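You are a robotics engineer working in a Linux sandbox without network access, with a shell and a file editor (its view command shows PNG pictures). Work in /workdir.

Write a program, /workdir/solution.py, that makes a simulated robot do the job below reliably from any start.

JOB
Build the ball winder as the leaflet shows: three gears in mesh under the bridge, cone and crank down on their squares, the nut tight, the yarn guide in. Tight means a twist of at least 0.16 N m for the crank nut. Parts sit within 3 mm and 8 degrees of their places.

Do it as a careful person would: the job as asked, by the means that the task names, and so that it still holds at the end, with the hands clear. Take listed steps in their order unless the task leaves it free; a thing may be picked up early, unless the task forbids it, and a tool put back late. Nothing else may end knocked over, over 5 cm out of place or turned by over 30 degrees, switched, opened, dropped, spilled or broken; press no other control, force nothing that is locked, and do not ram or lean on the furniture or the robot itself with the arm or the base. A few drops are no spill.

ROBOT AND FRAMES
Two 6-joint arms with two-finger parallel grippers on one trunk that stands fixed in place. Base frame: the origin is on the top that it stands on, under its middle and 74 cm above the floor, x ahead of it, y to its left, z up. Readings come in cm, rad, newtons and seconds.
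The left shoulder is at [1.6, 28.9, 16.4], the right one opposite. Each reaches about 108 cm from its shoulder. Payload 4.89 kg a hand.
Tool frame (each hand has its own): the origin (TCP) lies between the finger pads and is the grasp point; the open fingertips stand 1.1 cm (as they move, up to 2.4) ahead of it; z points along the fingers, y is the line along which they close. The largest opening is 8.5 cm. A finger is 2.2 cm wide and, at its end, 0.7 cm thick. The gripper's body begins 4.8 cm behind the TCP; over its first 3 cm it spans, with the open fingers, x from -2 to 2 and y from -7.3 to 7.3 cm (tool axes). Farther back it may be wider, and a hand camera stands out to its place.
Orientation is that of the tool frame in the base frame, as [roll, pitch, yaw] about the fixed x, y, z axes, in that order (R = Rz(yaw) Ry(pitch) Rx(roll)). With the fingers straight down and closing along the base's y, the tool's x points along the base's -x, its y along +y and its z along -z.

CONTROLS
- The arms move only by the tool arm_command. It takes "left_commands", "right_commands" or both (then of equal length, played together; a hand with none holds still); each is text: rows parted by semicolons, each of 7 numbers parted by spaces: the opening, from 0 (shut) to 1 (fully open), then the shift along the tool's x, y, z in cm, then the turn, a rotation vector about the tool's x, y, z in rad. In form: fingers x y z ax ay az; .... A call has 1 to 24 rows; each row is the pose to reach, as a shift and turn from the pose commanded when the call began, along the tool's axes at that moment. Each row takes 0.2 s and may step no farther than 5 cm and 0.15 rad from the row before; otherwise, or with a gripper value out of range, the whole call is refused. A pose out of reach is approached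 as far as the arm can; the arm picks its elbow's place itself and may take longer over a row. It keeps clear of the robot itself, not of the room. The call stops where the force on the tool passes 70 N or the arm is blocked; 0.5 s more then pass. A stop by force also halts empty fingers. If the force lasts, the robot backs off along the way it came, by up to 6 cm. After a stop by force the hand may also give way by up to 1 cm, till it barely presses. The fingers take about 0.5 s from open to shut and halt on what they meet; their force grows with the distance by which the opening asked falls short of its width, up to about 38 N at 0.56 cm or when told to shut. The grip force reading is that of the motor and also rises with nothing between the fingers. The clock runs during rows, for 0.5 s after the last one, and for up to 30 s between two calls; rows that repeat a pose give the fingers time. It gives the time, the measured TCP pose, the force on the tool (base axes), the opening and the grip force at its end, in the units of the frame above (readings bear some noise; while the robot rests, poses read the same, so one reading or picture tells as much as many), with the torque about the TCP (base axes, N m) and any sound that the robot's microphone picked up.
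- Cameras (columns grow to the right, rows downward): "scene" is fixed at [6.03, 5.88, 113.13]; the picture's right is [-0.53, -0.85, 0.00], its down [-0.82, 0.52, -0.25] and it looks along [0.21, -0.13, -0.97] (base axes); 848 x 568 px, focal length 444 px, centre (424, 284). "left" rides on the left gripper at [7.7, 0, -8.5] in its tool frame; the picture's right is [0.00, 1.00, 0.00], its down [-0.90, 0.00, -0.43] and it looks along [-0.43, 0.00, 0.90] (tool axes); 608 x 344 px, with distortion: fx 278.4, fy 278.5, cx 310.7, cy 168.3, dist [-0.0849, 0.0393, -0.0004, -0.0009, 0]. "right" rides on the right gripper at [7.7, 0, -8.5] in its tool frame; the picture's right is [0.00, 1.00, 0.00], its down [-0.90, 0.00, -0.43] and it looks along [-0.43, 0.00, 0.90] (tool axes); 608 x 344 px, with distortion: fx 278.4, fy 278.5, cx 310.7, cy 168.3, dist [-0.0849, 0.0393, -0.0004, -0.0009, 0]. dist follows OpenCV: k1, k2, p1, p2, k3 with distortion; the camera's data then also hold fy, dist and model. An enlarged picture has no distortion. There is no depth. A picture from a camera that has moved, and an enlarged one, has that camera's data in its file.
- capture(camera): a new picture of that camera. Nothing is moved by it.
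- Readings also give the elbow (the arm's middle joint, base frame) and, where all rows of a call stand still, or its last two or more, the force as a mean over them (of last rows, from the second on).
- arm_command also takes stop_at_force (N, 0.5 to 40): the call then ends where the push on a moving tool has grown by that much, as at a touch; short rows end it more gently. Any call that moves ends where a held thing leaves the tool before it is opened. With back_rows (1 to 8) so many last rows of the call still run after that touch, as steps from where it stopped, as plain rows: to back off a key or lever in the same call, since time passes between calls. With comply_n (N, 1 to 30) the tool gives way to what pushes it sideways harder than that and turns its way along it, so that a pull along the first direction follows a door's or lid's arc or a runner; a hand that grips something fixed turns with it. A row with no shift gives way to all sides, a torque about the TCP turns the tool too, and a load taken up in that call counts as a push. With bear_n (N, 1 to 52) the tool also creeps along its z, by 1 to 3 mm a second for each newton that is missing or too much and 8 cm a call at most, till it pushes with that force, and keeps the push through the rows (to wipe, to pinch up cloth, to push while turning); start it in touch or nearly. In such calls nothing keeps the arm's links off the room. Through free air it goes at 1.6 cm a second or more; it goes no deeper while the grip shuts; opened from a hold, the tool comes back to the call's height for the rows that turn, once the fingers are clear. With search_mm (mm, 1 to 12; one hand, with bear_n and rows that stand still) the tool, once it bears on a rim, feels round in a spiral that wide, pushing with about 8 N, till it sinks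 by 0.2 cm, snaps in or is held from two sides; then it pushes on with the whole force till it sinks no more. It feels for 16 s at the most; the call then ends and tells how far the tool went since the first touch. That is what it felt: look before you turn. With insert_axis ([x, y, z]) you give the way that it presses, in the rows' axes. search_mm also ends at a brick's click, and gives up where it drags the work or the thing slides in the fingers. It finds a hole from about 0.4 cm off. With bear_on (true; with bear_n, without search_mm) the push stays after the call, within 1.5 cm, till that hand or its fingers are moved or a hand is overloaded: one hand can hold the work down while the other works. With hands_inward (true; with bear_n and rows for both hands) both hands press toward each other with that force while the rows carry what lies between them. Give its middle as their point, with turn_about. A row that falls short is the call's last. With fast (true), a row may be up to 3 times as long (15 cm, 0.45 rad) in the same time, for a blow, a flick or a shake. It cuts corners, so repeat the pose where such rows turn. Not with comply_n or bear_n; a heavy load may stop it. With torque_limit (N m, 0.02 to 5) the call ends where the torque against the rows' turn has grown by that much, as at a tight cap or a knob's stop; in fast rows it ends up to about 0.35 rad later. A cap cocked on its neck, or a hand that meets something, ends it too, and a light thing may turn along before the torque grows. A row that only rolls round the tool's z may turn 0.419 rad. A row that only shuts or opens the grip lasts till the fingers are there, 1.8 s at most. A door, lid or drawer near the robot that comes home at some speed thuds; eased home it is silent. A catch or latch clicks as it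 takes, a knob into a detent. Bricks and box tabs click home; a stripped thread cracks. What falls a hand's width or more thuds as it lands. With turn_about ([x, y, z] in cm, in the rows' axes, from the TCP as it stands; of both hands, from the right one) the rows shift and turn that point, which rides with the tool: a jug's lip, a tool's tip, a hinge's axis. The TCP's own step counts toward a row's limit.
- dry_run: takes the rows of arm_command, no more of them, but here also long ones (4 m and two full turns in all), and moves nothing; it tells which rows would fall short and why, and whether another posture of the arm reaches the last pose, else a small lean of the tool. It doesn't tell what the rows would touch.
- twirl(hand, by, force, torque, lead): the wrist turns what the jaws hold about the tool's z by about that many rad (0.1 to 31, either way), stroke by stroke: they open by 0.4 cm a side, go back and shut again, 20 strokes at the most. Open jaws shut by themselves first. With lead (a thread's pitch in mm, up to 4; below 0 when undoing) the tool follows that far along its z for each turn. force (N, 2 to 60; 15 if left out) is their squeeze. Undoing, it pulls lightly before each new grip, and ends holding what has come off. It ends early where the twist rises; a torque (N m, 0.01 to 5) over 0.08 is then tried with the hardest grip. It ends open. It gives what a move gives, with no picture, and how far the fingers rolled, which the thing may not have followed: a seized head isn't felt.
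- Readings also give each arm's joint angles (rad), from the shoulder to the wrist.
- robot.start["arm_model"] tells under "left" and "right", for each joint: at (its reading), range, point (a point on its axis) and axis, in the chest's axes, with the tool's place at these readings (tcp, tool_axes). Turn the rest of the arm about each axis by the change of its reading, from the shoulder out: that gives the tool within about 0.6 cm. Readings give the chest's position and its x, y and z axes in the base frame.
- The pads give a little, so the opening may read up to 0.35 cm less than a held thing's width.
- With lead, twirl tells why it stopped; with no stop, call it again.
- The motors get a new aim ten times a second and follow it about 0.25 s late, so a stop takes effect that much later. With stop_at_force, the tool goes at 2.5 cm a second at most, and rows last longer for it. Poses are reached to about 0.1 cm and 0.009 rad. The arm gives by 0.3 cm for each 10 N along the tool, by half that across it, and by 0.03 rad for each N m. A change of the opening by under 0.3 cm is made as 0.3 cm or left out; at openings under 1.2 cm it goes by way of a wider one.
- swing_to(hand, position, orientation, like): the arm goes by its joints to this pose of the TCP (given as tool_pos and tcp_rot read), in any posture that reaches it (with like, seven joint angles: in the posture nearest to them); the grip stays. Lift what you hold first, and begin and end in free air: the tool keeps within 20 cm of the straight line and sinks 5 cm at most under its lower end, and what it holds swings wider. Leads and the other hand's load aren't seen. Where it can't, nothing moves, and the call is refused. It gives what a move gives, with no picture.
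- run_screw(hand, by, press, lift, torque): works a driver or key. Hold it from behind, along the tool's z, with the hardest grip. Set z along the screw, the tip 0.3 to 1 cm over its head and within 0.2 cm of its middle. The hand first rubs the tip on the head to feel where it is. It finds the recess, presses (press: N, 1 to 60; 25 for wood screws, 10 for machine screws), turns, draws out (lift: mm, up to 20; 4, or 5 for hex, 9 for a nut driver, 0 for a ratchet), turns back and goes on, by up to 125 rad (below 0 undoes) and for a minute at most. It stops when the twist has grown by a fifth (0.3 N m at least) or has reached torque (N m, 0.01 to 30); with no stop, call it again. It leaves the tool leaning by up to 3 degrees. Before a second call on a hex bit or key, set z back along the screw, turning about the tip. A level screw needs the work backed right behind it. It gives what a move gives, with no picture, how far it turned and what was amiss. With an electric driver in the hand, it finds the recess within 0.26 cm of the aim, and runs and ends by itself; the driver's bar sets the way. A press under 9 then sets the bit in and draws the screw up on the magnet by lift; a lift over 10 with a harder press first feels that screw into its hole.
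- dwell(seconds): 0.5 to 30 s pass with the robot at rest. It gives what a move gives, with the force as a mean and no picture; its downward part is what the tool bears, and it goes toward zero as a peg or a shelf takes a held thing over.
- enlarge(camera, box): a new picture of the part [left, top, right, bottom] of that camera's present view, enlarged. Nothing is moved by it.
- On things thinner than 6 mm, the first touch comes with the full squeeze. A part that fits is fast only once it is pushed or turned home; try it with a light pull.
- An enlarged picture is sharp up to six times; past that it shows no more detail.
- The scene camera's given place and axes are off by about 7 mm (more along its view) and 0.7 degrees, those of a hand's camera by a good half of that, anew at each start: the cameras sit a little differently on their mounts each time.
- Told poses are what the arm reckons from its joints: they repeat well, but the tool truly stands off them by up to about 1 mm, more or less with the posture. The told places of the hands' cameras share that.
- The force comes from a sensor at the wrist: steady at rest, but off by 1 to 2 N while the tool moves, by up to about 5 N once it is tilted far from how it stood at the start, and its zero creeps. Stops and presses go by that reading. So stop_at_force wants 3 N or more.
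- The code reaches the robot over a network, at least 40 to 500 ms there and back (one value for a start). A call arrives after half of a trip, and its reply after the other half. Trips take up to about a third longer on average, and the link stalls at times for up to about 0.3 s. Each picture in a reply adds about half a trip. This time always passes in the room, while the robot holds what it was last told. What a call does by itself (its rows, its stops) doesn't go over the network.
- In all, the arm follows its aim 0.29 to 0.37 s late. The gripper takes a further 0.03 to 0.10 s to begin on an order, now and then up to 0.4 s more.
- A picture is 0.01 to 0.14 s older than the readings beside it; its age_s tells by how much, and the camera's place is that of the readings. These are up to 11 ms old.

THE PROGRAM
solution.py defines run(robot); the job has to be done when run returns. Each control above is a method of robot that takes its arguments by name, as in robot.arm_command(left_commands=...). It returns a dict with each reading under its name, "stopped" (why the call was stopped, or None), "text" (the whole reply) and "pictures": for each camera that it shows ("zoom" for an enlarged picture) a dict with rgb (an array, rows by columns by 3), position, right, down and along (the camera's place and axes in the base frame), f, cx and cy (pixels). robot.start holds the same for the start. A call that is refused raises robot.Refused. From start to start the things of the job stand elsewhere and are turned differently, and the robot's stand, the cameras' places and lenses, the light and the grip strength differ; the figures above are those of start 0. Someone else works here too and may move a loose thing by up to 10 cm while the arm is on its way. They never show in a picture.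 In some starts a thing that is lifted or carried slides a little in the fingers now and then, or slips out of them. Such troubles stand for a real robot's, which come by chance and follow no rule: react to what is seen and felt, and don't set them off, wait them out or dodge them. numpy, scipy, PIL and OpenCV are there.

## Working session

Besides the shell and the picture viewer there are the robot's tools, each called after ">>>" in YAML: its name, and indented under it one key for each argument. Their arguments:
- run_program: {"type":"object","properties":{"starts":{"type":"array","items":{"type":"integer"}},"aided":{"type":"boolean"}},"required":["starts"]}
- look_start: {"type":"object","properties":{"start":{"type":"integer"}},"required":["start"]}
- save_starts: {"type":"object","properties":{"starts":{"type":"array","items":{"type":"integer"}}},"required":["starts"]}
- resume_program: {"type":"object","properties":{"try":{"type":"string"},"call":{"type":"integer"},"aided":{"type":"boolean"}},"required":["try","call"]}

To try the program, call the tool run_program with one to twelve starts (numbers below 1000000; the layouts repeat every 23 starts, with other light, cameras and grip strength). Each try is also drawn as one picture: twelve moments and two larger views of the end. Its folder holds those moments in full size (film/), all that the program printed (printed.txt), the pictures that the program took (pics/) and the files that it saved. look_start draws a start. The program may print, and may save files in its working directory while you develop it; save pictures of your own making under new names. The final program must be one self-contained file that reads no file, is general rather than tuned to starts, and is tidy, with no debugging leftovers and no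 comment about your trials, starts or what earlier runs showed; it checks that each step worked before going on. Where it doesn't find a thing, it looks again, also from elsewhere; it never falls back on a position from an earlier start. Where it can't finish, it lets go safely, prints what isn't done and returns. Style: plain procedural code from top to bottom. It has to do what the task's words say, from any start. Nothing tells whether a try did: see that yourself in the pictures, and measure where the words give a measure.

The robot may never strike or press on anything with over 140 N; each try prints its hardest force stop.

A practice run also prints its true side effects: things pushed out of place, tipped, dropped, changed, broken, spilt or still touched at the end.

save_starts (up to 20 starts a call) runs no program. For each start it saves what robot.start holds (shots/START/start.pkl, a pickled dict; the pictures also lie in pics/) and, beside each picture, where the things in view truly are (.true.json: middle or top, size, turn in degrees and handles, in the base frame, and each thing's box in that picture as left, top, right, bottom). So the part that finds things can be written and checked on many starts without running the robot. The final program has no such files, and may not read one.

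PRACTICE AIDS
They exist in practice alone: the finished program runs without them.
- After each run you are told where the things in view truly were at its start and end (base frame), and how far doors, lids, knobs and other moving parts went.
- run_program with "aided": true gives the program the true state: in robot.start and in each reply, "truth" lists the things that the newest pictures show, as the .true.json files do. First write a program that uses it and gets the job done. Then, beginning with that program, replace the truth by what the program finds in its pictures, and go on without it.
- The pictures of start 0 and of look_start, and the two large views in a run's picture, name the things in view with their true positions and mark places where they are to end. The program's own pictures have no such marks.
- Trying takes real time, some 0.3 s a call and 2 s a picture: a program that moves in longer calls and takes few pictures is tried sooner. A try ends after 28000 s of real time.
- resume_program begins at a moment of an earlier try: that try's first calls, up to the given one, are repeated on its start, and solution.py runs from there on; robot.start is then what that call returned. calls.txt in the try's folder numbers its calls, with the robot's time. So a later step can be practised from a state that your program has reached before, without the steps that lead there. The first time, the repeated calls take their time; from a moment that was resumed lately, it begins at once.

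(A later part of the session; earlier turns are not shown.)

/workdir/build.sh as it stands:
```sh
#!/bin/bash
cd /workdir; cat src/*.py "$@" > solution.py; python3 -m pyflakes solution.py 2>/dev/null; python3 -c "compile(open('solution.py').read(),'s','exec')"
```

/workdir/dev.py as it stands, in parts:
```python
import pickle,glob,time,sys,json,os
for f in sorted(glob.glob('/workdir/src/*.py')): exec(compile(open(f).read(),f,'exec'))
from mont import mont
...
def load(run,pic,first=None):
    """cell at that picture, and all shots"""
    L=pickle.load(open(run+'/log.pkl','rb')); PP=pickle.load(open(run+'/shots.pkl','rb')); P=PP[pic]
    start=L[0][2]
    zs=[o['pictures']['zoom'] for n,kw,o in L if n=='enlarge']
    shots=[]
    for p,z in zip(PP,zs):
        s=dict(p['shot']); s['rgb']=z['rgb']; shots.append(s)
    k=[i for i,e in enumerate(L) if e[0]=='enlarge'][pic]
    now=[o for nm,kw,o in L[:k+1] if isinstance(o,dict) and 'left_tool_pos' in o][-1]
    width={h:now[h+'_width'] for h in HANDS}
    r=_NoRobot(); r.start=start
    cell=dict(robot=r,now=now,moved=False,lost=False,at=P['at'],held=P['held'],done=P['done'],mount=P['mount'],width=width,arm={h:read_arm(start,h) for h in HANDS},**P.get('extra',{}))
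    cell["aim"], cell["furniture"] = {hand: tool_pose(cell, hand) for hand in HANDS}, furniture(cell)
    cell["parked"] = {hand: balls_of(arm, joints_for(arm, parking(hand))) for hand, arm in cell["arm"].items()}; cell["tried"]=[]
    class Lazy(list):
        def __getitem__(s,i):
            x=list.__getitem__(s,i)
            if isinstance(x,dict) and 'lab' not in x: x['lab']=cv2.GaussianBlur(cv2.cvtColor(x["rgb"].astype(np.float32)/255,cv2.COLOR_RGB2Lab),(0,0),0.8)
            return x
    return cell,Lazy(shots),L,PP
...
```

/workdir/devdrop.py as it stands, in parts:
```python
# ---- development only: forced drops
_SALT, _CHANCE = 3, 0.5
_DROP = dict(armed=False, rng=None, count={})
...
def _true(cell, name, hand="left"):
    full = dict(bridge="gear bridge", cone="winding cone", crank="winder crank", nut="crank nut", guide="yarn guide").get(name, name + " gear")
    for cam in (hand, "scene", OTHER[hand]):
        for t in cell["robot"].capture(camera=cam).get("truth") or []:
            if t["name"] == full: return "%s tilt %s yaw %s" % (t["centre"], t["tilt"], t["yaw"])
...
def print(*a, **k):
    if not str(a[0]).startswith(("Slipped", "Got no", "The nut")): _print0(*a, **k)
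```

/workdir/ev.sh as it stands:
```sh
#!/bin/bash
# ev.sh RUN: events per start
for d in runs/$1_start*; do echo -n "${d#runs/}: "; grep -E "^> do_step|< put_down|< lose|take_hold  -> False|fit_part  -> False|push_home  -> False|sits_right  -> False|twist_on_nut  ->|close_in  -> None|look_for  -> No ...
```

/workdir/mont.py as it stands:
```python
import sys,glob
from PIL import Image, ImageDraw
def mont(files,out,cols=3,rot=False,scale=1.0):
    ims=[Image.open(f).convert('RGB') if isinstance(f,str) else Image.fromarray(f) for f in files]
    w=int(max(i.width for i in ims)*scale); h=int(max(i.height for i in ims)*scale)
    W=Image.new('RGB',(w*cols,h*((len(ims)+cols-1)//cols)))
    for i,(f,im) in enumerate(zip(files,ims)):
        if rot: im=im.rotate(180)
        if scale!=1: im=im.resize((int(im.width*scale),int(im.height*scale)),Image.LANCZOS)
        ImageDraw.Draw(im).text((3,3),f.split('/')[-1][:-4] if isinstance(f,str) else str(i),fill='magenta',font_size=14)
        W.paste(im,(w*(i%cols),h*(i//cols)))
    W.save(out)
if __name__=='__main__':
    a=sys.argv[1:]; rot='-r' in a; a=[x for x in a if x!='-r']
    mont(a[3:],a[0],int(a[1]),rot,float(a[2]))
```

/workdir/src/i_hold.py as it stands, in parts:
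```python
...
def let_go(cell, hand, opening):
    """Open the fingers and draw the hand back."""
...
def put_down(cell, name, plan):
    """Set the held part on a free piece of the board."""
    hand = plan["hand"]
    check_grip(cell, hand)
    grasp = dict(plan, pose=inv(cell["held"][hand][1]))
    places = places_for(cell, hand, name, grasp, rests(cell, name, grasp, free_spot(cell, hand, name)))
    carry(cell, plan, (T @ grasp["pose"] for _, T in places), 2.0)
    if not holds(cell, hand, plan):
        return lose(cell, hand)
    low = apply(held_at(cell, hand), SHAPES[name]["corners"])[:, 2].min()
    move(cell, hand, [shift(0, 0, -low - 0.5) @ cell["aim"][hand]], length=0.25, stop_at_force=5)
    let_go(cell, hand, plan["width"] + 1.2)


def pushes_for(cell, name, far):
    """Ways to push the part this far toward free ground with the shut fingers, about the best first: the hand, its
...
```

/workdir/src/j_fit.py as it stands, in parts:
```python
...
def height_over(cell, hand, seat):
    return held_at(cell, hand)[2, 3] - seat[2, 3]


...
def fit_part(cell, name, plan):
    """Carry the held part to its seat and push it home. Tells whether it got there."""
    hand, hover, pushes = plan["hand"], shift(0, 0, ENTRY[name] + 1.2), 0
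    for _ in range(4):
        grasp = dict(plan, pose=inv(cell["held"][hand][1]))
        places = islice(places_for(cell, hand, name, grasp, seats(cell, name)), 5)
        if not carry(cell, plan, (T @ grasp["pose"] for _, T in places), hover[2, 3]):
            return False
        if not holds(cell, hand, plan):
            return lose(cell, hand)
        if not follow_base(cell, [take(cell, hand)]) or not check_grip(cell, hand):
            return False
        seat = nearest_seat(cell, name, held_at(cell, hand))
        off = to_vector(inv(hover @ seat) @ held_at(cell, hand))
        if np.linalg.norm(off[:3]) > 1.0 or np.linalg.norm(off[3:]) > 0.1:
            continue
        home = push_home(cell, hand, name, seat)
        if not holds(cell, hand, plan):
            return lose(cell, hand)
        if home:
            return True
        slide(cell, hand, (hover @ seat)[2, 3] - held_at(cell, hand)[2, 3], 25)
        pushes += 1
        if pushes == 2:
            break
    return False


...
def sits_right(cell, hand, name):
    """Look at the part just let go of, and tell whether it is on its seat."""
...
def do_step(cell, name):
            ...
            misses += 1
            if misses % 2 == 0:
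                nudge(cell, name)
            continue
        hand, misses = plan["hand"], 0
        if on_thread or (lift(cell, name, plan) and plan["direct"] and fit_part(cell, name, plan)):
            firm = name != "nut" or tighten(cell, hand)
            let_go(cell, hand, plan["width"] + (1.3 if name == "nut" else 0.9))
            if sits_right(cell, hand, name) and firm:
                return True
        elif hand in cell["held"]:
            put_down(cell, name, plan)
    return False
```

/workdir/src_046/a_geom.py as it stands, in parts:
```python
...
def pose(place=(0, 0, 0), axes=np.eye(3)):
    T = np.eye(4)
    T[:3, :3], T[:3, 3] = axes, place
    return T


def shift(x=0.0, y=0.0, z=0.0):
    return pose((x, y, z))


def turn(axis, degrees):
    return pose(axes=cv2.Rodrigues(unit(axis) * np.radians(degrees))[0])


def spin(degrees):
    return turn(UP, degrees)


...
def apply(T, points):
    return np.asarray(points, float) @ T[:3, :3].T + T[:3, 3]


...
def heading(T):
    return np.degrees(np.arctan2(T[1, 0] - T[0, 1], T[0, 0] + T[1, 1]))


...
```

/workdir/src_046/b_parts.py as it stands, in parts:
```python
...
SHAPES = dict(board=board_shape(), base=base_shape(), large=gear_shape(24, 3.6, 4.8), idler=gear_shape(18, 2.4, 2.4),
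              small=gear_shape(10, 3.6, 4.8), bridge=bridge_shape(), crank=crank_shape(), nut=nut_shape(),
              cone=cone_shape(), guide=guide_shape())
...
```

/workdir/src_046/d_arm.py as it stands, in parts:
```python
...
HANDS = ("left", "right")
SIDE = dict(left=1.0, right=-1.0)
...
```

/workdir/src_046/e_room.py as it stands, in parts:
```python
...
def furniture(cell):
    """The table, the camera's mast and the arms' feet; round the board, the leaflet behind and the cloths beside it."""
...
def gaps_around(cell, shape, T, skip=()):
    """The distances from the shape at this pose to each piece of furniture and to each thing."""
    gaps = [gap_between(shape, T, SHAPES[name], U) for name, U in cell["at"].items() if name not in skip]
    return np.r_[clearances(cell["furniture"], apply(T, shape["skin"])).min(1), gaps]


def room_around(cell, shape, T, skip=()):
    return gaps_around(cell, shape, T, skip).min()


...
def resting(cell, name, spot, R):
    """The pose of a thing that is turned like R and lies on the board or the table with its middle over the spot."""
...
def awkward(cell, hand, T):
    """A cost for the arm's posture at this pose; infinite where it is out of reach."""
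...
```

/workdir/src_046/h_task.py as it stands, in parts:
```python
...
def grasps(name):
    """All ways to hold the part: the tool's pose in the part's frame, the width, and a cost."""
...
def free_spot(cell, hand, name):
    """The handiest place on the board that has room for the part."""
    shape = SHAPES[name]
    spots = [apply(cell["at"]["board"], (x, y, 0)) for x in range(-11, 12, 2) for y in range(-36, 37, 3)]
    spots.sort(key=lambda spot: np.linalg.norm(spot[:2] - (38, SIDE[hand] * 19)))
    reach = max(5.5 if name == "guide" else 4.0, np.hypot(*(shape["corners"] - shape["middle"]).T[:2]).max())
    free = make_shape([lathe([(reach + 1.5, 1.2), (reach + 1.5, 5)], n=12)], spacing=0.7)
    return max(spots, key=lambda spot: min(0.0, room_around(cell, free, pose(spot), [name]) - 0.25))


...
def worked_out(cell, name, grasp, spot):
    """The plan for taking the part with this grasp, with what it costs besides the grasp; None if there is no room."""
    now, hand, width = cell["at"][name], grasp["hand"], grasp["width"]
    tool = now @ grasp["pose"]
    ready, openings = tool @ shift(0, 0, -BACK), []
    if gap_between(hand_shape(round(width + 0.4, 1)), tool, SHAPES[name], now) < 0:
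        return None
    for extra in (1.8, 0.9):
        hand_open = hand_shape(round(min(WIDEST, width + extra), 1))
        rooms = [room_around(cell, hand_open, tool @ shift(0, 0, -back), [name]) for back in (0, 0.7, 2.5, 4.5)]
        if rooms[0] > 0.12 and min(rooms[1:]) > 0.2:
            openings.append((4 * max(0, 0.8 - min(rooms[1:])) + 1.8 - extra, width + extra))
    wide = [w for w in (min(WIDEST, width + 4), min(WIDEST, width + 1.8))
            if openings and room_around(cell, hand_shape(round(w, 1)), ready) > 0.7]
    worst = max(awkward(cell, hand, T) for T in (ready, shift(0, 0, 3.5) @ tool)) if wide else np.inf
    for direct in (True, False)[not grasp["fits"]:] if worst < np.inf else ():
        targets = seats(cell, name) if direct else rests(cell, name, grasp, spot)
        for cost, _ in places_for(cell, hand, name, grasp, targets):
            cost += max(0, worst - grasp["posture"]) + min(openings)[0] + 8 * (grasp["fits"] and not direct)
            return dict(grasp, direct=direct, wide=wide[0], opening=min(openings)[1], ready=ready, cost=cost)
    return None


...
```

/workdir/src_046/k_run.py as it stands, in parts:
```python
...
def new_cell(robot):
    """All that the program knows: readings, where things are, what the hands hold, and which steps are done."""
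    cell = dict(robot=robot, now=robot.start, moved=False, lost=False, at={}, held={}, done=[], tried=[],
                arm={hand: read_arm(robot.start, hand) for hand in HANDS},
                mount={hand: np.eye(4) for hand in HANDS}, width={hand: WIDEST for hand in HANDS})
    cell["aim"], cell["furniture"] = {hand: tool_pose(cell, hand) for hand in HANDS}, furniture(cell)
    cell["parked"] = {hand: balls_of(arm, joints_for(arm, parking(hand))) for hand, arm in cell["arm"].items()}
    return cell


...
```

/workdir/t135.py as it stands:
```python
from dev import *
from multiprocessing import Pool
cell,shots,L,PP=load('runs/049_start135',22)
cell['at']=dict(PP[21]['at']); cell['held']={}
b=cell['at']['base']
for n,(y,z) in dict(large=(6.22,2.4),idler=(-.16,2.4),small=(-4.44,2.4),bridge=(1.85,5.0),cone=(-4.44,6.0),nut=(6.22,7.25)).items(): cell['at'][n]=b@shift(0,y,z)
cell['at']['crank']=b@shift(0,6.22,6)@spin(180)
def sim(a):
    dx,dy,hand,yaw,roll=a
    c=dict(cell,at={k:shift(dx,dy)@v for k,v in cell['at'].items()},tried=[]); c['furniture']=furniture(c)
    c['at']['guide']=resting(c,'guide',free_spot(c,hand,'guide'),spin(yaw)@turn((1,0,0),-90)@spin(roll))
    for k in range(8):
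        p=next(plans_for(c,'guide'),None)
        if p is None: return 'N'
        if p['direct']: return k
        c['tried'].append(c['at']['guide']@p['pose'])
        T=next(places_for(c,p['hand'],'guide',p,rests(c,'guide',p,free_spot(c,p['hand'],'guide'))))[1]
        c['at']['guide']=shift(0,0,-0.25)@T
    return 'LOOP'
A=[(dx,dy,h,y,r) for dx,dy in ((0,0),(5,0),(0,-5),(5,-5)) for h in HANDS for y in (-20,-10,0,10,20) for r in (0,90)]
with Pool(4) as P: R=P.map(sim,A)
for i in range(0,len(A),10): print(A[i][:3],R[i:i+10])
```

```bash
cd /workdir && python3 - <<'E'
import glob
def sub(old,new):
    hits=[f for f in glob.glob('src/*.py') if old in open(f).read()]
    assert len(hits)==1,(hits,old); s=open(hits[0]).read(); assert s.count(old)==1
    open(hits[0],'w').write(s.replace(old,new))
sub('''    """The handiest place on the board that has room for the part."""
    shape = SHAPES[name]
    spots = [apply(cell["at"]["board"], (x, y, 0)) for x in range(-11, 12, 2) for y in range(-36, 37, 3)]
    spots.sort(key=lambda spot: np.linalg.norm(spot[:2] - (38, SIDE[hand] * 19)))
''','''    """The handiest place on the board that has room for the part; another one if that didn't help before."""
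    shape, handy = SHAPES[name], [(38, 19), (38, 19), (42, 5), (42, 25), (32, 27)][cell["rested"].count(name) % 5]
    spots = [apply(cell["at"]["board"], (x, y, 0)) for x in range(-11, 12, 2) for y in range(-36, 37, 3)]
    spots.sort(key=lambda spot: np.linalg.norm(spot[:2] * (1, SIDE[hand]) - handy))
''')
sub('''    let_go(cell, hand, plan["width"] + 1.2)
''','''    let_go(cell, hand, plan["width"] + 1.2)
    cell["rested"].append(name)
''')
sub('''at={}, held={}, done=[], tried=[],
''','''at={}, held={}, done=[], tried=[], rested=[],
''')
E
sed -i 's/cell\["tried"\]=\[\]/cell["tried"]=[]; cell["rested"]=[]/' dev.py
sed -i "s/tried=\[\]); c\['furniture'\]/tried=[],rested=[]); c['furniture']/; s/^    for k in range(8):/    c['rested'].append('guide')\n    for k in range(6):/; s/^        c\['at'\]\['guide'\]=shift(0,0,-0.25)@T/&; c['rested'].append('guide')/; s/for y in (-20,-10,0,10,20)/for y in (-20,0,20)/; s/range(0,len(A),10)/range(0,len(A),6)/; s/i+10/i+6/; s/Pool(4)/Pool(2)/" t135.py; time OMP_NUM_THREADS=1 python3 t135.py
```

```text
(0, 0, 'left') [0, 0, 0, 0, 1, 1]
(0, 0, 'right') [1, 0, 0, 0, 0, 0]
(5, 0, 'left') [0, 0, 0, 0, 1, 1]
(5, 0, 'right') [0, 0, 0, 0, 1, 0]
(0, -5, 'left') ['LOOP', 0, 'LOOP', 0, 'LOOP', 1]
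(0, -5, 'right') [1, 0, 0, 0, 0, 0]
(5, -5, 'left') ['LOOP', 0, 'LOOP', 0, 'LOOP', 1]
(5, -5, 'right') [0, 0, 0, 0, 1, 1]
real	1m21.261s
user	2m38.018s
sys	0m0.235s
```

```bash
cd /workdir && cat > t135b.py <<'E'
exec(open('t135.py').read().split('def sim')[0])
def one(a):
    dx,dy,x,y,roll=a
    c=dict(cell,at={k:shift(dx,dy)@v for k,v in cell['at'].items()},tried=[],rested=[]); c['furniture']=furniture(c)
    T=c['at']['guide']=resting(c,'guide',(x,y),turn((1,0,0),-90)@spin(roll))
    if room_around(c,SHAPES['guide'],shift(0,0,0.3)@T,['guide'])<0.1: return '  xx '
    best=(99,'-')
    for hand in HANDS:
        for g in grasps('guide'):
            if not g['fits']: continue
            g=dict(g,hand=hand,posture=awkward(c,hand,T@g['pose']))
            if g['posture']<np.inf:
                p=worked_out(c,'guide',g,free_spot(c,hand,'guide') if 0 else np.array([38,SIDE[hand]*19,0]))
                if p and p['direct']: best=min(best,(p['cost']+g['cost']+g['posture']+max(0,-SIDE[hand]*T[1,3]/8),hand[0]))
    return '%s%3.0f '%(best[1],best[0])
Y=(30,24,18,12,6,0,-6,-12,-18); X=(33,38,43)
for dx,dy in ((0,-5),(5,-5)):
    A=[(dx,dy,x+dx*0.5,y,0) for x in X for y in Y]
    with Pool(2) as P: R=P.map(one,A)
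    print((dx,dy),Y)
    for i,x in enumerate(X): print(x+dx*0.5,''.join(R[i*len(Y):(i+1)*len(Y)]))
c=dict(cell,at={k:shift(0,-5)@v for k,v in cell['at'].items()},tried=[]); c['furniture']=furniture(c)
for n in range(5):
    c['rested']=['guide']*n; print(n,free_spot(c,'left','guide'),free_spot(c,'right','guide'))
E
time OMP_NUM_THREADS=1 python3 t135b.py
```

```text
(0, -5) (30, 24, 18, 12, 6, 0, -6, -12, -18)
33.0 - 99 - 99 l 26 l 26   xx   xx   xx   xx - 99 
38.0 - 99 - 99 - 99 l 22 r 19 r 17 r 15 r 16 r 15 
43.0 - 99 - 99 - 99 l 22 l 22 l 23 l 24 l 25 r 18 
(5, -5) (30, 24, 18, 12, 6, 0, -6, -12, -18)
35.5 - 99 - 99 - 99 - 99 r 26 r 22 - 99 - 99 - 99 
40.5 - 99 - 99 r 28 r 20   xx   xx   xx   xx r 13 
45.5 - 99 - 99 - 99 r 22 r 15 r 15 r 14 r 13 r 13 
0 [37.743 17.852 -0.   ] [ 37.71  -18.148   0.   ]
1 [37.743 17.852 -0.   ] [ 37.71  -18.148   0.   ]
2 [39.738 11.85   0.   ] [ 39.71 -18.15   0.  ]
3 [41.751 26.848 -0.   ] [ 39.705 -24.15    0.   ]
4 [31.751 26.857 -0.   ] [ 31.705 -24.142   0.   ]
real	0m22.665s
user	0m39.470s
sys	0m0.239s
```

```bash
cd /workdir && python3 - <<'E'
import glob
def sub(old,new):
    hits=[f for f in glob.glob('src/*.py') if old in open(f).read()]
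    assert len(hits)==1,(hits,old); s=open(hits[0]).read(); assert s.count(old)==1
    open(hits[0],'w').write(s.replace(old,new))
sub('''    """The handiest place on the board that has room for the part; another one if that didn't help before."""
    shape, handy = SHAPES[name], [(38, 19), (38, 19), (42, 5), (42, 25), (32, 27)][cell["rested"].count(name) % 5]
    spots = [apply(cell["at"]["board"], (x, y, 0)) for x in range(-11, 12, 2) for y in range(-36, 37, 3)]
    spots.sort(key=lambda spot: np.linalg.norm(spot[:2] * (1, SIDE[hand]) - handy))
''','''    """The handiest place on the board that has room for the part; one that both hands reach if that didn't help."""
    shape, handy = SHAPES[name], (41, SIDE[hand] * 5) if cell["rested"].count(name) % 3 == 2 else (38, SIDE[hand] * 19)
    spots = [apply(cell["at"]["board"], (x, y, 0)) for x in range(-11, 12, 2) for y in range(-36, 37, 3)]
    spots.sort(key=lambda spot: np.linalg.norm(spot[:2] - handy))
''')
sub('''            cost += max(0, worst - grasp["posture"]) + min(openings)[0] + 8 * (grasp["fits"] and not direct)
''','''            detour = 0 if direct else 8 * grasp["fits"] + 3 * cell["rested"].count(name)
            cost += max(0, worst - grasp["posture"]) + min(openings)[0] + detour
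''')
E
sed -i "s/        p=next(plans_for(c,'guide'),None)/        t=time.process_time(); p=next(plans_for(c,'guide'),None); t=round(time.process_time()-t)/; s/return k$/return (k,p['hand'][0],round(p['cost']),t)/" t135.py; time OMP_NUM_THREADS=1 python3 t135.py
```

```text
(0, 0, 'left') [(0, 'l', 14, 1), (0, 'l', 14, 1), (0, 'l', 14, 1), (0, 'l', 14, 1), (1, 'l', 14, 1), (1, 'l', 14, 1)]
(0, 0, 'right') [(1, 'r', 13, 1), (0, 'r', 16, 1), (0, 'r', 13, 1), (0, 'r', 13, 1), (0, 'r', 14, 2), (0, 'r', 13, 1)]
(5, 0, 'left') [(0, 'l', 14, 1), (0, 'l', 14, 1), (0, 'l', 14, 1), (0, 'l', 14, 1), (1, 'l', 14, 1), (1, 'l', 14, 1)]
(5, 0, 'right') [(0, 'r', 13, 1), (0, 'r', 14, 1), (0, 'r', 13, 1), (0, 'r', 13, 1), (1, 'r', 13, 1), (0, 'r', 15, 1)]
(0, -5, 'left') [(2, 'l', 21, 5), (0, 'l', 16, 1), (2, 'l', 21, 5), (0, 'l', 15, 1), (2, 'l', 21, 4), (1, 'l', 15, 1)]
(0, -5, 'right') [(1, 'r', 15, 1), (0, 'r', 16, 1), (0, 'r', 15, 1), (0, 'r', 14, 1), (0, 'r', 15, 2), (0, 'r', 14, 1)]
(5, -5, 'left') [(2, 'r', 19, 3), (0, 'l', 16, 1), (2, 'r', 19, 3), (0, 'l', 15, 1), (2, 'r', 19, 3), (1, 'l', 15, 1)]
(5, -5, 'right') [(0, 'r', 14, 1), (0, 'r', 14, 1), (0, 'r', 13, 1), (0, 'r', 14, 1), (1, 'r', 13, 1), (0, 'r', 17, 1)]
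real	1m9.842s
user	2m13.465s
sys	0m0.176s
```

```bash
cd /workdir && cp final_046.py solution.py && python3 - <<'E'
import glob
from mont import mont
from PIL import Image, ImageDraw
import numpy as np
fs=[]
for d in ('runs/045_start1024','runs/046_start1032','runs/046_start1036'):
    z=sorted(glob.glob(d+'/pics/*_zoom.png'),key=lambda f:int(f.split('/')[-1].split('_')[0]))
    for f in z[16:31]:
        im=Image.open(f).convert('RGB').rotate(180).resize((608,344)); ImageDraw.Draw(im).text((60,3),d[-4:]+' '+f.split('/')[-1][:3],fill='red',font_size=44); fs.append(np.array(im))
mont(fs,'v/b.png',5,False,0.45)
E
```

```text
(no output)
```

View /workdir/v/b.png

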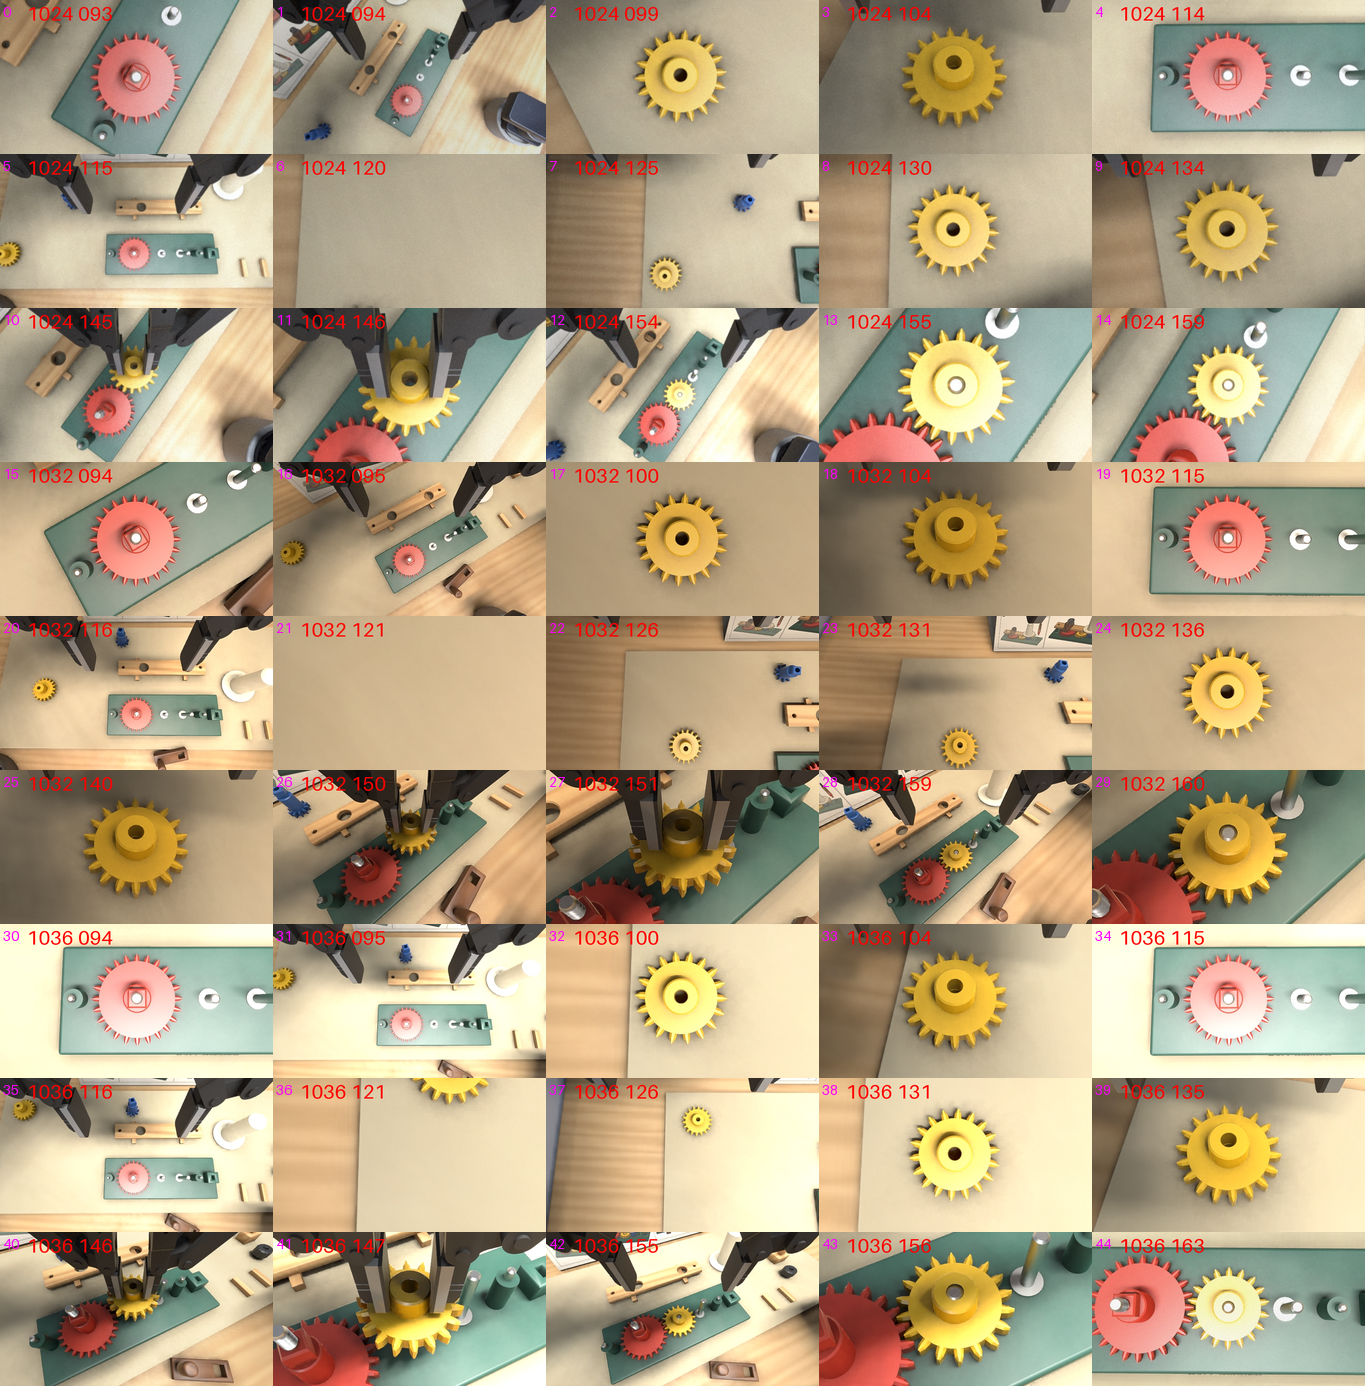

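```bash
cd /workdir && python3 - <<'E'
import glob
def sub(old,new):
    hits=[f for f in glob.glob('src/*.py') if old in open(f).read()]
    assert len(hits)==1,(hits,old); s=open(hits[0]).read(); assert s.count(old)==1
    open(hits[0],'w').write(s.replace(old,new))
sub('''        if home:
            return True
''','''        if home:
            return True
        print("Didn't go home:", name)
''')
sub('''            if sits_right(cell, hand, name) and firm:
                return True
''','''            if sits_right(cell, hand, name) and firm:
                return True
            print("Not yet seen to sit right:", name)
''')
E
cat > devmiss.py <<'E'


# ---- development only: forced misses of the guide's socket
_MISS = dict(n=0)
_push_home0 = push_home
def push_home(cell, hand, name, seat):
    if name != "guide": return _push_home0(cell, hand, name, seat)
    _MISS["n"] += 1
    rng = np.random.default_rng(_MISS["n"] + int(cell["robot"].start["pictures"]["left"]["rgb"].sum()))
    off = [(0.75, 0), (-0.75, 0), (0, 0.65), (0, -0.65)][rng.integers(4)] if _MISS["n"] <= 2 else (0, 0)
    home = _push_home0(cell, hand, name, shift(*off) @ seat)
    print("push", off, "home", home, "est %.2f" % height_over(cell, hand, seat), _true(cell, name, hand))
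    return home
E
sed -i 's/_SALT, _CHANCE = 3, 0.5/_SALT, _CHANCE = 4, 0.25/' devdrop.py; ./build.sh devdrop.py devmiss.py devtail.py && echo built
```

```text
built
```

>>> run_program:
  starts: [135,1019,1023,1013,1028,119]
  aided: true

```text
start 135: the program ran to its end; ended at 979 s after 509 calls; force stops 0; side effects: none; picture: runs/050_start135/film.png
truly, at the start (base frame, cm): large gear middle [22.5, 39.7, 3.3], turned -90.0 degrees; idler gear middle [38.4, 31.6, 2.1], turned -65.0 degrees; small gear middle [42.1, 12.0, 3.3], turned 170.0 degrees; gear bridge middle [34.2, 2.0, 2.2], turned -90.0 degrees; winding cone middle [29.8, -16.9, 4.9], turned 99.0 degrees; winder crank middle [12.9, 0.5, 2.7], turned 103.0 degrees; yarn guide middle [28.7, -29.0, 6.5], turned -90.0 degrees; crank nut middle [16.5, -34.1, 1.9], turned 158.0 degrees; ball winder leaflet middle [58.5, 2.0, 13.3], turned -90.0 degrees; winder project board middle [30.7, 2.0, 1.4], turned -90.0 degrees; winder base middle [22.7, 2.0, 4.7], turned -90.0 degrees
truly, at the end (base frame, cm): large gear middle [22.6, 8.2, 4.7], turned -89.0 degrees; idler gear middle [22.6, 1.9, 3.5], turned -120.0 degrees; small gear middle [22.6, -2.4, 4.7], turned 162.0 degrees; gear bridge middle [22.6, 3.8, 5.4], turned -90.0 degrees; winding cone middle [22.6, -2.5, 9.9], turned 72.0 degrees; winder crank middle [20.2, 8.1, 8.0], turned -179.0 degrees; yarn guide middle [22.7, -9.2, 7.7], turned 0.0 degrees; crank nut middle [22.6, 8.2, 8.1], turned -168.0 degrees
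push (0, -0.65) home False est 1.42 [22.7, -10.1, 9.1] tilt 1 yaw 0.0
Didn't go home: guide
push (-0.75, 0) home True est 0.41 [23.0, -9.1, 9.0] tilt 8 yaw 0.0
Not yet seen to sit right: guide
push (0, 0) home True est 0.02 [22.6, -9.2, 7.7] tilt 1 yaw 0.0
Not yet seen to sit right: guide
The winder is built.
cpu 185 s, pictures 107

start 1019: the program ran to its end; ended at 1268 s after 583 calls; force stops 0; side effects: none; picture: runs/050_start1019/film.png
truly, at the start (base frame, cm): large gear middle [21.9, 17.6, 3.3], turned -96.0 degrees; idler gear middle [34.7, 34.3, 2.1], turned -95.0 degrees; small gear middle [44.5, 15.9, 3.3], turned 3.0 degrees; gear bridge middle [39.2, -2.9, 2.2], turned -90.0 degrees; winding cone middle [37.0, -25.0, 4.9], turned -13.0 degrees; winder crank middle [27.3, -39.5, 3.1], turned 12.0 degrees; yarn guide middle [33.7, -34.0, 6.5], turned -90.0 degrees; crank nut middle [17.9, -36.9, 1.0], turned 144.0 degrees; ball winder leaflet middle [63.2, -7.6, 13.3], turned -90.0 degrees; winder project board middle [35.7, -3.0, 1.4], turned -90.0 degrees; winder base middle [27.7, -3.0, 4.7], turned -90.0 degrees
truly, at the end (base frame, cm): large gear middle [27.6, 3.2, 4.7], turned -89.0 degrees; idler gear middle [27.7, -3.1, 3.5], turned 180.0 degrees; small gear middle [27.7, -7.4, 4.7], turned -53.0 degrees; gear bridge middle [27.6, -1.1, 5.4], turned -90.0 degrees; winding cone middle [27.7, -7.4, 9.9], turned -53.0 degrees; winder crank middle [25.2, 3.2, 8.0], turned -179.0 degrees; yarn guide middle [27.7, -14.2, 7.7], turned -179.0 degrees; crank nut middle [27.6, 3.2, 8.1], turned -169.0 degrees
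push (0.75, 0) home False est 1.31 [28.7, -14.2, 9.1] tilt 1 yaw -178.0
Didn't go home: guide
push (0, 0.65) home False est 1.30 [27.6, -13.8, 9.1] tilt 1 yaw -179.0
Didn't go home: guide
push (0, 0) home True est -0.06 [27.8, -14.3, 7.7] tilt 1 yaw -179.0
The winder is built.
cpu 269 s, pictures 112

start 1023: the program ran to its end; ended at 1685 s after 741 calls; force stops 0; side effects: none; picture: runs/050_start1023/film.png
truly, at the start (base frame, cm): large gear middle [17.2, 18.6, 3.0], turned 1.0 degrees; idler gear middle [36.4, 28.4, 2.1], turned -61.0 degrees; small gear middle [44.3, 14.1, 3.3], turned -21.0 degrees; gear bridge middle [39.2, -3.0, 2.2], turned -90.0 degrees; winding cone middle [45.3, -24.1, 4.9], turned -173.0 degrees; winder crank middle [16.4, -37.2, 2.2], turned -68.0 degrees; yarn guide middle [33.7, -34.0, 6.5], turned -90.0 degrees; crank nut middle [13.1, -1.2, 1.0], turned 77.0 degrees; ball winder leaflet middle [63.5, -3.0, 13.3], turned -90.0 degrees; winder project board middle [35.7, -3.0, 1.4], turned -90.0 degrees
truly, at the end (base frame, cm): large gear middle [27.6, 3.2, 4.7], turned 7.0 degrees; idler gear middle [27.6, -3.2, 3.5], turned -166.0 degrees; gear bridge middle [27.6, -1.2, 5.4], turned -90.0 degrees; winding cone middle [27.7, -7.5, 9.9], turned -171.0 degrees; winder crank middle [25.2, 2.9, 8.0], turned -173.0 degrees; yarn guide middle [27.7, -14.3, 7.7], turned -179.0 degrees; crank nut middle [27.6, 3.2, 8.1], turned -101.0 degrees
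push (0.75, 0) home False est 1.49 [29.3, -14.2, 9.0] tilt 6 yaw 1.0
Didn't go home: guide
push (0, 0.65) home False est 1.04 [27.8, -13.8, 9.1] tilt 2 yaw -1.0
Didn't go home: guide
push (0, 0) home True est -0.08 [27.7, -14.4, 7.7] tilt 1 yaw -179.0
Not yet seen to sit right: guide
The winder is built.
cpu 837 s, pictures 146

start 1013: the program ran to its end; ended at 1041 s after 512 calls; force stops 0; side effects: none; picture: runs/050_start1013/film.png
truly, at the start (base frame, cm): large gear middle [23.3, 23.1, 3.3], turned -158.0 degrees; idler gear middle [34.2, 34.5, 2.1], turned -52.0 degrees; small gear middle [40.3, 3.4, 3.3], turned -161.0 degrees; gear bridge middle [34.2, -3.0, 2.2], turned -90.0 degrees; winding cone middle [33.6, -21.2, 4.9], turned -78.0 degrees; winder crank middle [11.8, -7.8, 2.2], turned 62.0 degrees; yarn guide middle [28.7, -34.0, 6.5], turned -90.0 degrees; crank nut middle [23.7, -32.0, 1.9], turned 77.0 degrees; ball winder leaflet middle [58.5, -3.0, 13.3], turned -90.0 degrees
truly, at the end (base frame, cm): large gear middle [22.6, 3.2, 4.7], turned -180.0 degrees; idler gear middle [22.7, -3.2, 3.5], turned -99.0 degrees; small gear middle [22.7, -7.5, 4.7], turned 162.0 degrees; gear bridge middle [22.6, -1.2, 5.4], turned -90.0 degrees; winding cone middle [22.6, -7.5, 9.9], turned -18.0 degrees; winder crank middle [20.2, 3.1, 8.0], turned -180.0 degrees; yarn guide middle [22.7, -14.2, 7.7], turned 1.0 degrees; crank nut middle [22.6, 3.2, 8.1], turned 35.0 degrees
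push (0.75, 0) home False est 1.42 [24.0, -14.1, 9.1] tilt 3 yaw 0.0
Didn't go home: guide
push (-0.75, 0) home False est 1.68 [22.2, -14.4, 9.1] tilt 2 yaw 1.0
Didn't go home: guide
push (0, 0) home True est 0.11 [22.7, -14.2, 7.7] tilt 0 yaw 1.0
Not yet seen to sit right: guide
The winder is built.
cpu 243 s, pictures 104

start 1028: the program ran to its end; ended at 697 s after 286 calls; force stops 0; side effects: none; picture: runs/050_start1028/film.png
truly, at the start (base frame, cm): large gear middle [17.8, 22.6, 3.0], turned -175.0 degrees; idler gear middle [38.6, 39.9, 2.1], turned -176.0 degrees; small gear middle [49.0, 2.0, 3.3], turned 119.0 degrees; gear bridge middle [39.2, 2.1, 2.2], turned -90.0 degrees; winding cone middle [43.3, -18.1, 4.9], turned 139.0 degrees; winder crank middle [15.6, -8.8, 2.2], turned -27.0 degrees; yarn guide middle [33.7, -29.0, 6.5], turned -90.0 degrees; crank nut middle [24.4, -14.1, 1.9], turned -70.0 degrees; ball winder leaflet middle [63.5, 2.0, 13.3], turned -90.0 degrees; winder project board middle [35.7, 2.0, 1.4], turned -90.0 degrees; winder base middle [27.7, 2.0, 4.7], turned -90.0 degrees
truly, at the end (base frame, cm): large gear middle [27.4, 8.2, 4.7], turned -179.0 degrees; idler gear middle [27.5, 1.8, 3.5], turned 141.0 degrees; small gear middle [27.6, -2.4, 4.7], turned 91.0 degrees; gear bridge middle [34.2, 2.2, 1.4], turned -89.0 degrees; winding cone middle [43.3, -18.1, 4.9], turned 139.0 degrees; winder crank middle [15.6, -8.8, 2.2], turned -27.0 degrees; yarn guide middle [33.7, -29.0, 6.5], turned -90.0 degrees; crank nut middle [24.4, -14.1, 1.9], turned -70.0 degrees
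FAILED bridge
Not done: bridge, crank, nut, cone, guide
cpu 463 s, pictures 60

start 119: the program ran to its end; ended at 987 s after 485 calls; force stops 0; side effects: none; picture: runs/050_start119/film.png
truly, at the start (base frame, cm): large gear middle [20.9, 28.1, 3.3], turned -79.0 degrees; idler gear middle [32.8, 31.6, 2.1], turned -150.0 degrees; small gear middle [37.2, 21.2, 3.3], turned -61.0 degrees; gear bridge middle [34.2, 2.0, 2.2], turned -90.0 degrees; winding cone middle [36.8, -17.3, 4.9], turned -114.0 degrees; winder crank middle [11.3, -26.8, 2.7], turned 34.0 degrees; yarn guide middle [28.7, -29.0, 6.5], turned -90.0 degrees; crank nut middle [20.5, -35.9, 1.9], turned -138.0 degrees; ball winder leaflet middle [58.5, 2.0, 13.3], turned -90.0 degrees
truly, at the end (base frame, cm): large gear middle [22.5, 8.3, 4.7], turned -87.0 degrees; idler gear middle [22.6, 1.9, 3.5], turned 76.0 degrees; gear bridge middle [22.5, 3.9, 5.4], turned -89.0 degrees; winding cone middle [22.7, -2.3, 9.9], turned -118.0 degrees; winder crank middle [20.2, 8.2, 8.0], turned -177.0 degrees; yarn guide middle [22.7, -9.1, 7.7], turned 0.0 degrees; crank nut middle [22.5, 8.3, 8.1], turned -56.0 degrees
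push (0, -0.65) home True est 0.10 [22.9, -9.2, 7.7] tilt 2 yaw 0.0
The winder is built.
cpu 296 s, pictures 98
```

```bash
cd /workdir && cp final_046.py solution.py; ./ev.sh 050; ./ev.sh 044 | sed -E 's/.*\[gu\]/[gu]/'; sed -n '/do_step  bridge/,$p' runs/050_start1028/notes.txt | grep -v -E "refined|ROUTE tight" | cut -c1-190 | head -70
```

```text
050_start1013: [cr] LOSE FIT! pd pd [nu] pd 0.02 0.36 [co] LOSE FIT! [gu] srch PUSH! srch PUSH! FIT! pd SIT! 
050_start1019: [la] LOSE FIT! [sm] LOSE FIT! pd [nu] pd 0.01 0.45 [gu] LOSE FIT! pd srch PUSH! srch PUSH! FIT! pd LOSE FIT! pd 
050_start1023: [id] LOSE FIT! [br] LOSE LOSE FIT! CI! CI! pd TH! LOSE [cr] pd LOSE FIT! pd [nu] pd 0.02 0.28 [gu] LOSE FIT! srch PUSH! srch PUSH! FIT! LOSE pd pd LOSE FIT! SIT! 
050_start1028: [la] LOSE [sm] LOSE FIT! [br] LOSE FIT! TH! CI! CI! CI! CI! CI! CI! CI! CI! CI! CI! CI! CI! 
050_start119: [id] LOSE FIT! LOSE FIT! [cr] pd LOSE FIT! [nu] pd LOSE FIT! 0.45 [gu] srch 
050_start135: [sm] LOSE FIT! pd [cr] pd [nu] pd 0.04 0.29 [gu] srch PUSH! srch SIT! pd SIT! 
[gu] 
[gu] LOSE FIT! CI! pd LOSE FIT! pd CI! 
[gu] LOSE FIT! pd 
[gu] LOSE FIT! LOSE FIT! 
[gu] 
[gu] LOSE FIT! pd LOSE FIT! srch PUSH! FIT! pd 
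[gu] LOSE FIT! pd LOSE FIT! pd 
[gu] LOSE FIT! pd 
> do_step  bridge #194 t=313
  > look_for  bridge #194 t=313
    > confirm  bridge (39.09 1.98 1.70 h0.3 t0.0) #194 t=313
      = locate  bridge [pic42] (39.09 1.98 1.70 h0.3 t0.0) -> [0.64 (39.02 2.08 1.85 h0.3 t0.4)]  
    < confirm  -> [pic42]  
  < look_for  -> [pic42]  
  > close_in  bridge [pic42] False #200 t=323
  < close_in  -> plan[left direct=True cost=1.2 w=5.6/7.8 G=(0.00 -0.50 1.99 h-90.0 t0.0)]  
  = is_seated  bridge -> False off [11.48 -1.82 -3.17  0.19  0.47  0.06] 
  > take_hold  bridge plan[left direct=True cost=1.2 w=5.6/7.8 G=(0.00 -0.50 1.99 h-90.0 t0.0)] #204 t=330
    #206 t=335 arm_command {'stop_at_force': 8} [39.11, 1.53, 3.75] F [-0.3, 0.2, 0.2] M [-0.02, -0.02, 0.01] w 5.64 |  []
  < take_hold  -> True  
  > lift  bridge plan[left direct=True cost=1.2 w=5.6/7.8 G=(0.00 -0.50 1.99 h-90.0 t0.0)] #207 t=337
  < lift  -> True  
  > fit_part  bridge plan[left direct=True cost=1.2 w=5.6/7.8 G=(0.00 -0.50 1.99 h-90.0 t0.0)] #208 t=338
    DROP bridge from [32.74  2.27 13.16] truth [35.8, 2.3, 2.0] tilt 13 yaw -90.0
    > lose  left #213 t=345
    < lose  -> False  
  < fit_part  -> False  
  > look_for  bridge #215 t=348
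    > search_near  bridge (31.57 3.26 0.93 h0.3 t0.3) #215 t=348
      = locate  bridge [pic44] (31.57 3.26 0.93 h0.3 t0.3) 13.00 -> [0.71 (35.63 2.38 1.51 h-0.2 t7.6)]  (130s)
      > confirm  bridge (35.63 2.38 1.51 h-0.2 t7.6) #219 t=354
        = locate  bridge [pic45] (35.63 2.38 1.51 h-0.2 t7.6) -> [0.49 (35.71 2.33 1.71 h-0.2 t22.9)]  (7s)
        = locate  bridge [pic45 pic46] (35.71 2.33 1.71 h-0.2 t22.9) -> [0.56 (35.68 2.33 1.62 h-0.4 t11.9)]  (8s)
      < confirm  -> [pic45 pic46]  (15s)
    < search_near  -> [pic45 pic46]  (146s)
  < look_for  -> [pic45 pic46]  (146s)
  > close_in  bridge [pic45 pic46] False #227 t=397
  < close_in  -> plan[left direct=False cost=26.7 w=4.7/7.8 G=(0.44 6.31 2.57 h-93.2 t31.0)]  (26s)
  = is_seated  bridge -> False off [  8.16  -1.34  -3.24   1.94 -15.27  -0.55] 
  > take_hold  bridge plan[left direct=False cost=26.7 w=4.7/7.8 G=(0.44 6.31 2.57 h-93.2 t31.0)] #231 t=433
    #233 t=438 arm_command {'stop_at_force': 8} [35.5, 8.73, 4.52] F [-0.6, -0.8, -0.6] M [0.19, -0.09, -0.04] w 4.73 |  []
    #234 t=440 arm_command {} [35.56, 8.7, 4.62] F [-0.9, -0.1, 0.6] M [0.08, -0.13, -0.08] w 0.0 | row 1 (left hand): the held thing left the tool; the commanded pose is now  []
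  < take_hold  -> False  
  > look_for  bridge #236 t=443
    > confirm  bridge (35.76 2.53 1.74 h-0.4 t15.5) #236 t=443
      = locate  bridge [pic48] (35.76 2.53 1.74 h-0.4 t15.5) -> [0.69 (34.03 2.20 1.03 h1.1 t0.6)]  
    < confirm  -> [pic48]  
  < look_for  -> [pic48]  
  > close_in  bridge [pic48] True #240 t=448
  < close_in  -> None  (19s)
  = is_seated  bridge -> False off [ 6.43 -1.66 -3.96  0.16  0.54  0.95] 
  > nudge  bridge #240 t=448
  < nudge  -> None  
  > look_for  bridge #240 t=448
    > confirm  bridge (34.03 2.20 1.03 h1.1 t0.6) #240 t=448
      = locate  bridge [pic49] (34.03 2.20 1.03 h1.1 t0.6) -> [0.67 (34.03 2.19 1.04 h1.2 t1.1)]  
    < confirm  -> [pic49]  
  < look_for  -> [pic49]  
  > close_in  bridge [pic49] True #244 t=470
  < close_in  -> None  (17s)
  = is_seated  bridge -> False off [ 6.42 -1.67 -3.95  0.2   1.07  0.97] 
  > look_for  bridge #244 t=470
    > confirm  bridge (34.03 2.19 1.04 h1.2 t1.1) #244 t=470
      = locate  bridge [pic50] (34.03 2.19 1.04 h1.2 t1.1) -> [0.66 (34.05 2.18 1.04 h1.2 t1.0)]  
    < confirm  -> [pic50]  
  < look_for  -> [pic50]  
  > close_in  bridge [pic50] True #248 t=491
  < close_in  -> None  (17s)
  = is_seated  bridge -> False off [ 6.45 -1.68 -3.94  0.19  1.01  0.99] 
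  > nudge  bridge #248 t=491
  < nudge  -> None  
  > look_for  bridge #248 t=491
    > confirm  bridge (34.05 2.18 1.04 h1.2 t1.0) #248 t=491
      = locate  bridge [pic51] (34.05 2.18 1.04 h1.2 t1.0) -> [0.66 (34.05 2.19 1.04 h1.2 t1.0)]  
    < confirm  -> [pic51]  
  < look_for  -> [pic51]  
  > close_in  bridge [pic51] True #252 t=512
  < close_in  -> None  (17s)
```

```bash
cd /workdir && for s in 135 1023 1013; do sed -n '/do_step  guide/,$p' runs/050_start$s/notes.txt | tac | sed -n '1,/> push_home/p' | tac | grep -E "refined|is_seated|sits_right" | cut -c1-170 | head -8; echo; done
```

```text
      refined guide [pic101] 0.50 (22.90 -9.23 2.54 h-0.1 t2.1) by [0.11 0.   0.06] [-0.36 -1.73  0.13]
  > sits_right  right guide #494 t=965
    refined guide [pic103] 0.61 (22.79 -9.24 2.48 h-0.1 t1.6) by [-0.07 -0.02 -0.06] [0.1  0.47 0.01]
    = is_seated  guide -> False off [-0.59  0.06 -0.04  0.2  -1.6  -0.17] 
  < sits_right  -> False  
    refined guide [pic105] 0.60 (22.78 -9.25 2.45 h-0.9 t0.6) by [ 0.08 -0.02 -0.12] [-0.1   0.08 -0.56]
    refined guide [pic104 pic105] 0.61 (22.75 -9.24 2.51 h-0.5 t0.7) by [-0.04  0.01  0.06] [ 0.03 -0.11  0.39]
  = is_seated  guide -> True off [-0.02  0.07 -0.    0.05 -0.73 -0.58] 

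      refined guide [pic140] 0.61 (27.69 -14.90 2.42 h-3.2 t2.2) by [ 0.05 -0.28  0.03] [-2.23 -0.46 -3.52]
  > sits_right  right guide #726 t=1668
    refined guide [pic142] 0.54 (27.63 -15.14 2.46 h-0.1 t3.8) by [-0.03 -0.09  0.03] [-1.6   0.46  3.14]
    = is_seated  guide -> False off [ 0.02 -0.72 -0.04 -3.74 -0.01 -0.44] 
  < sits_right  -> False  
    refined guide [pic144] 0.24 (27.44 -14.23 3.00 h2.9 t3.7) by [-0.22  0.12  0.25] [ 1.37 -0.65  4.52]
    refined guide [pic143 pic144] 0.57 (27.61 -14.40 2.34 h0.2 t0.2) by [ 0.01  0.   -0.06] [-0.09  0.42 -0.06]
  = is_seated  guide -> True off [ 0.01  0.02 -0.15 -0.17  0.03 -0.21] 

      refined guide [pic98] 0.39 (22.88 -14.33 2.39 h-0.3 t0.7) by [ 0.19  0.03 -0.03] [-0.1   1.26 -0.31]
      refined guide [pic98] 0.46 (22.98 -14.32 2.77 h0.1 t0.2) by [-0.77  0.02  0.15] [-0.05 -3.23  0.1 ]
      refined guide [pic98] 0.46 (22.14 -14.32 2.61 h-0.4 t9.0) by [-0.18  0.03  0.06] [ 0.04  1.61 -0.34]
      refined guide [pic98] 0.38 (22.88 -14.33 2.45 h-0.7 t1.4) by [-0.95  0.01  0.15] [-0.12  1.99 -0.74]
  > sits_right  right guide #497 t=1026
    refined guide [pic100] 0.52 (22.41 -14.33 2.67 h-0.3 t3.5) by [-0.23 -0.01  0.11] [ 0.01 -5.49  0.04]
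    = is_seated  guide -> False off [-0.39  0.03  0.16  0.03  3.49 -0.85] 
  < sits_right  -> False  
```

```bash
cd /workdir && for s in 135 1023 1013; do sed -n '/do_step  guide/,$p' runs/050_start$s/notes.txt | grep follow_base | tail -3 | cut -c1-120; echo; done; cat > t28.py <<'E'
from dev import *
cell,shots,L,PP=load('runs/050_start1028',50)
cell['at']=dict(PP[50]['at']); cell['at']['bridge']=shift(34.04,2.19,1.04)@spin(1.2)
print({k:v[:3,3].round(2).tolist() for k,v in cell['at'].items()}, heading(cell['at']['base']))
T=shift(0,0,.3)@cell['at']['bridge']; sh=SHAPES['bridge']
print('room',room_around(cell,sh,T,['bridge']), gaps_around(cell,sh,T,['bridge']).round(2))
for way in ((0,1,0),(0,-1,0)):
    print([round(float(room_around(cell,sh,pose(p*9*np.array(way))@T,['bridge'])),2) for p in (.2,.5,1)])
for h,path,way in islice(pushes_for(cell,'bridge',9),5): print(h,path[1][:3,3],way)
E
time python3 t28.py
```

```text
    = follow_base  [pic99] -> True (22.64 1.99 -0.02 h-0.2 t0.0) sup 0.58 
    = follow_base  [pic102] -> True (23.36 1.93 -0.02 h0.1 t0.0) sup 0.60 
  = follow_base  [pic106] -> True (22.76 1.92 -0.02 h0.0 t0.0) sup 0.75 

    = follow_base  [pic138] -> True (27.52 -3.24 -0.04 h0.4 t0.0) sup 0.76 
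    = follow_base  [pic141] -> True (27.53 -3.19 -0.04 h0.4 t0.0) sup 0.82 
  = follow_base  [pic145] -> True (27.53 -3.19 -0.05 h0.4 t0.0) sup 0.75 

    = follow_base  [pic96] -> True (22.58 -3.11 -0.04 h0.3 t0.0) sup 0.64 
    = follow_base  [pic99] -> True (22.70 -3.12 -0.04 h0.5 t0.0) sup 0.67 
  = follow_base  [pic103] -> True (22.67 -3.12 -0.04 h0.2 t0.0) sup 0.74 

{'base': [27.6, 1.99, -0.02], 'board': [35.59, 1.96, -0.0], 'guide': [33.75, -29.04, 1.3], 'cone': [43.26, -18.06, 0.9], 'nut': [24.4, -14.3, 0.9], 'crank': [13.71, -7.23, 0.9], 'large': [27.6, 8.2, 2.49], 'idler': [27.6, 1.84, 2.46], 'small': [27.61, -2.47, 2.52], 'bridge': [34.04, 2.19, 1.04]} 0.19307150875707355
room -0.41621828079223633 [ 1.34 26.09 22.93 31.05 34.91 16.74 44.55 -0.42  0.16  3.    3.    3.    3.    0.58  1.59  2.84]
[-0.41, -0.37, -0.28]
[-0.42, -0.43, -0.45]
real	0m1.198s
user	0m1.439s
sys	0m0.203s
```

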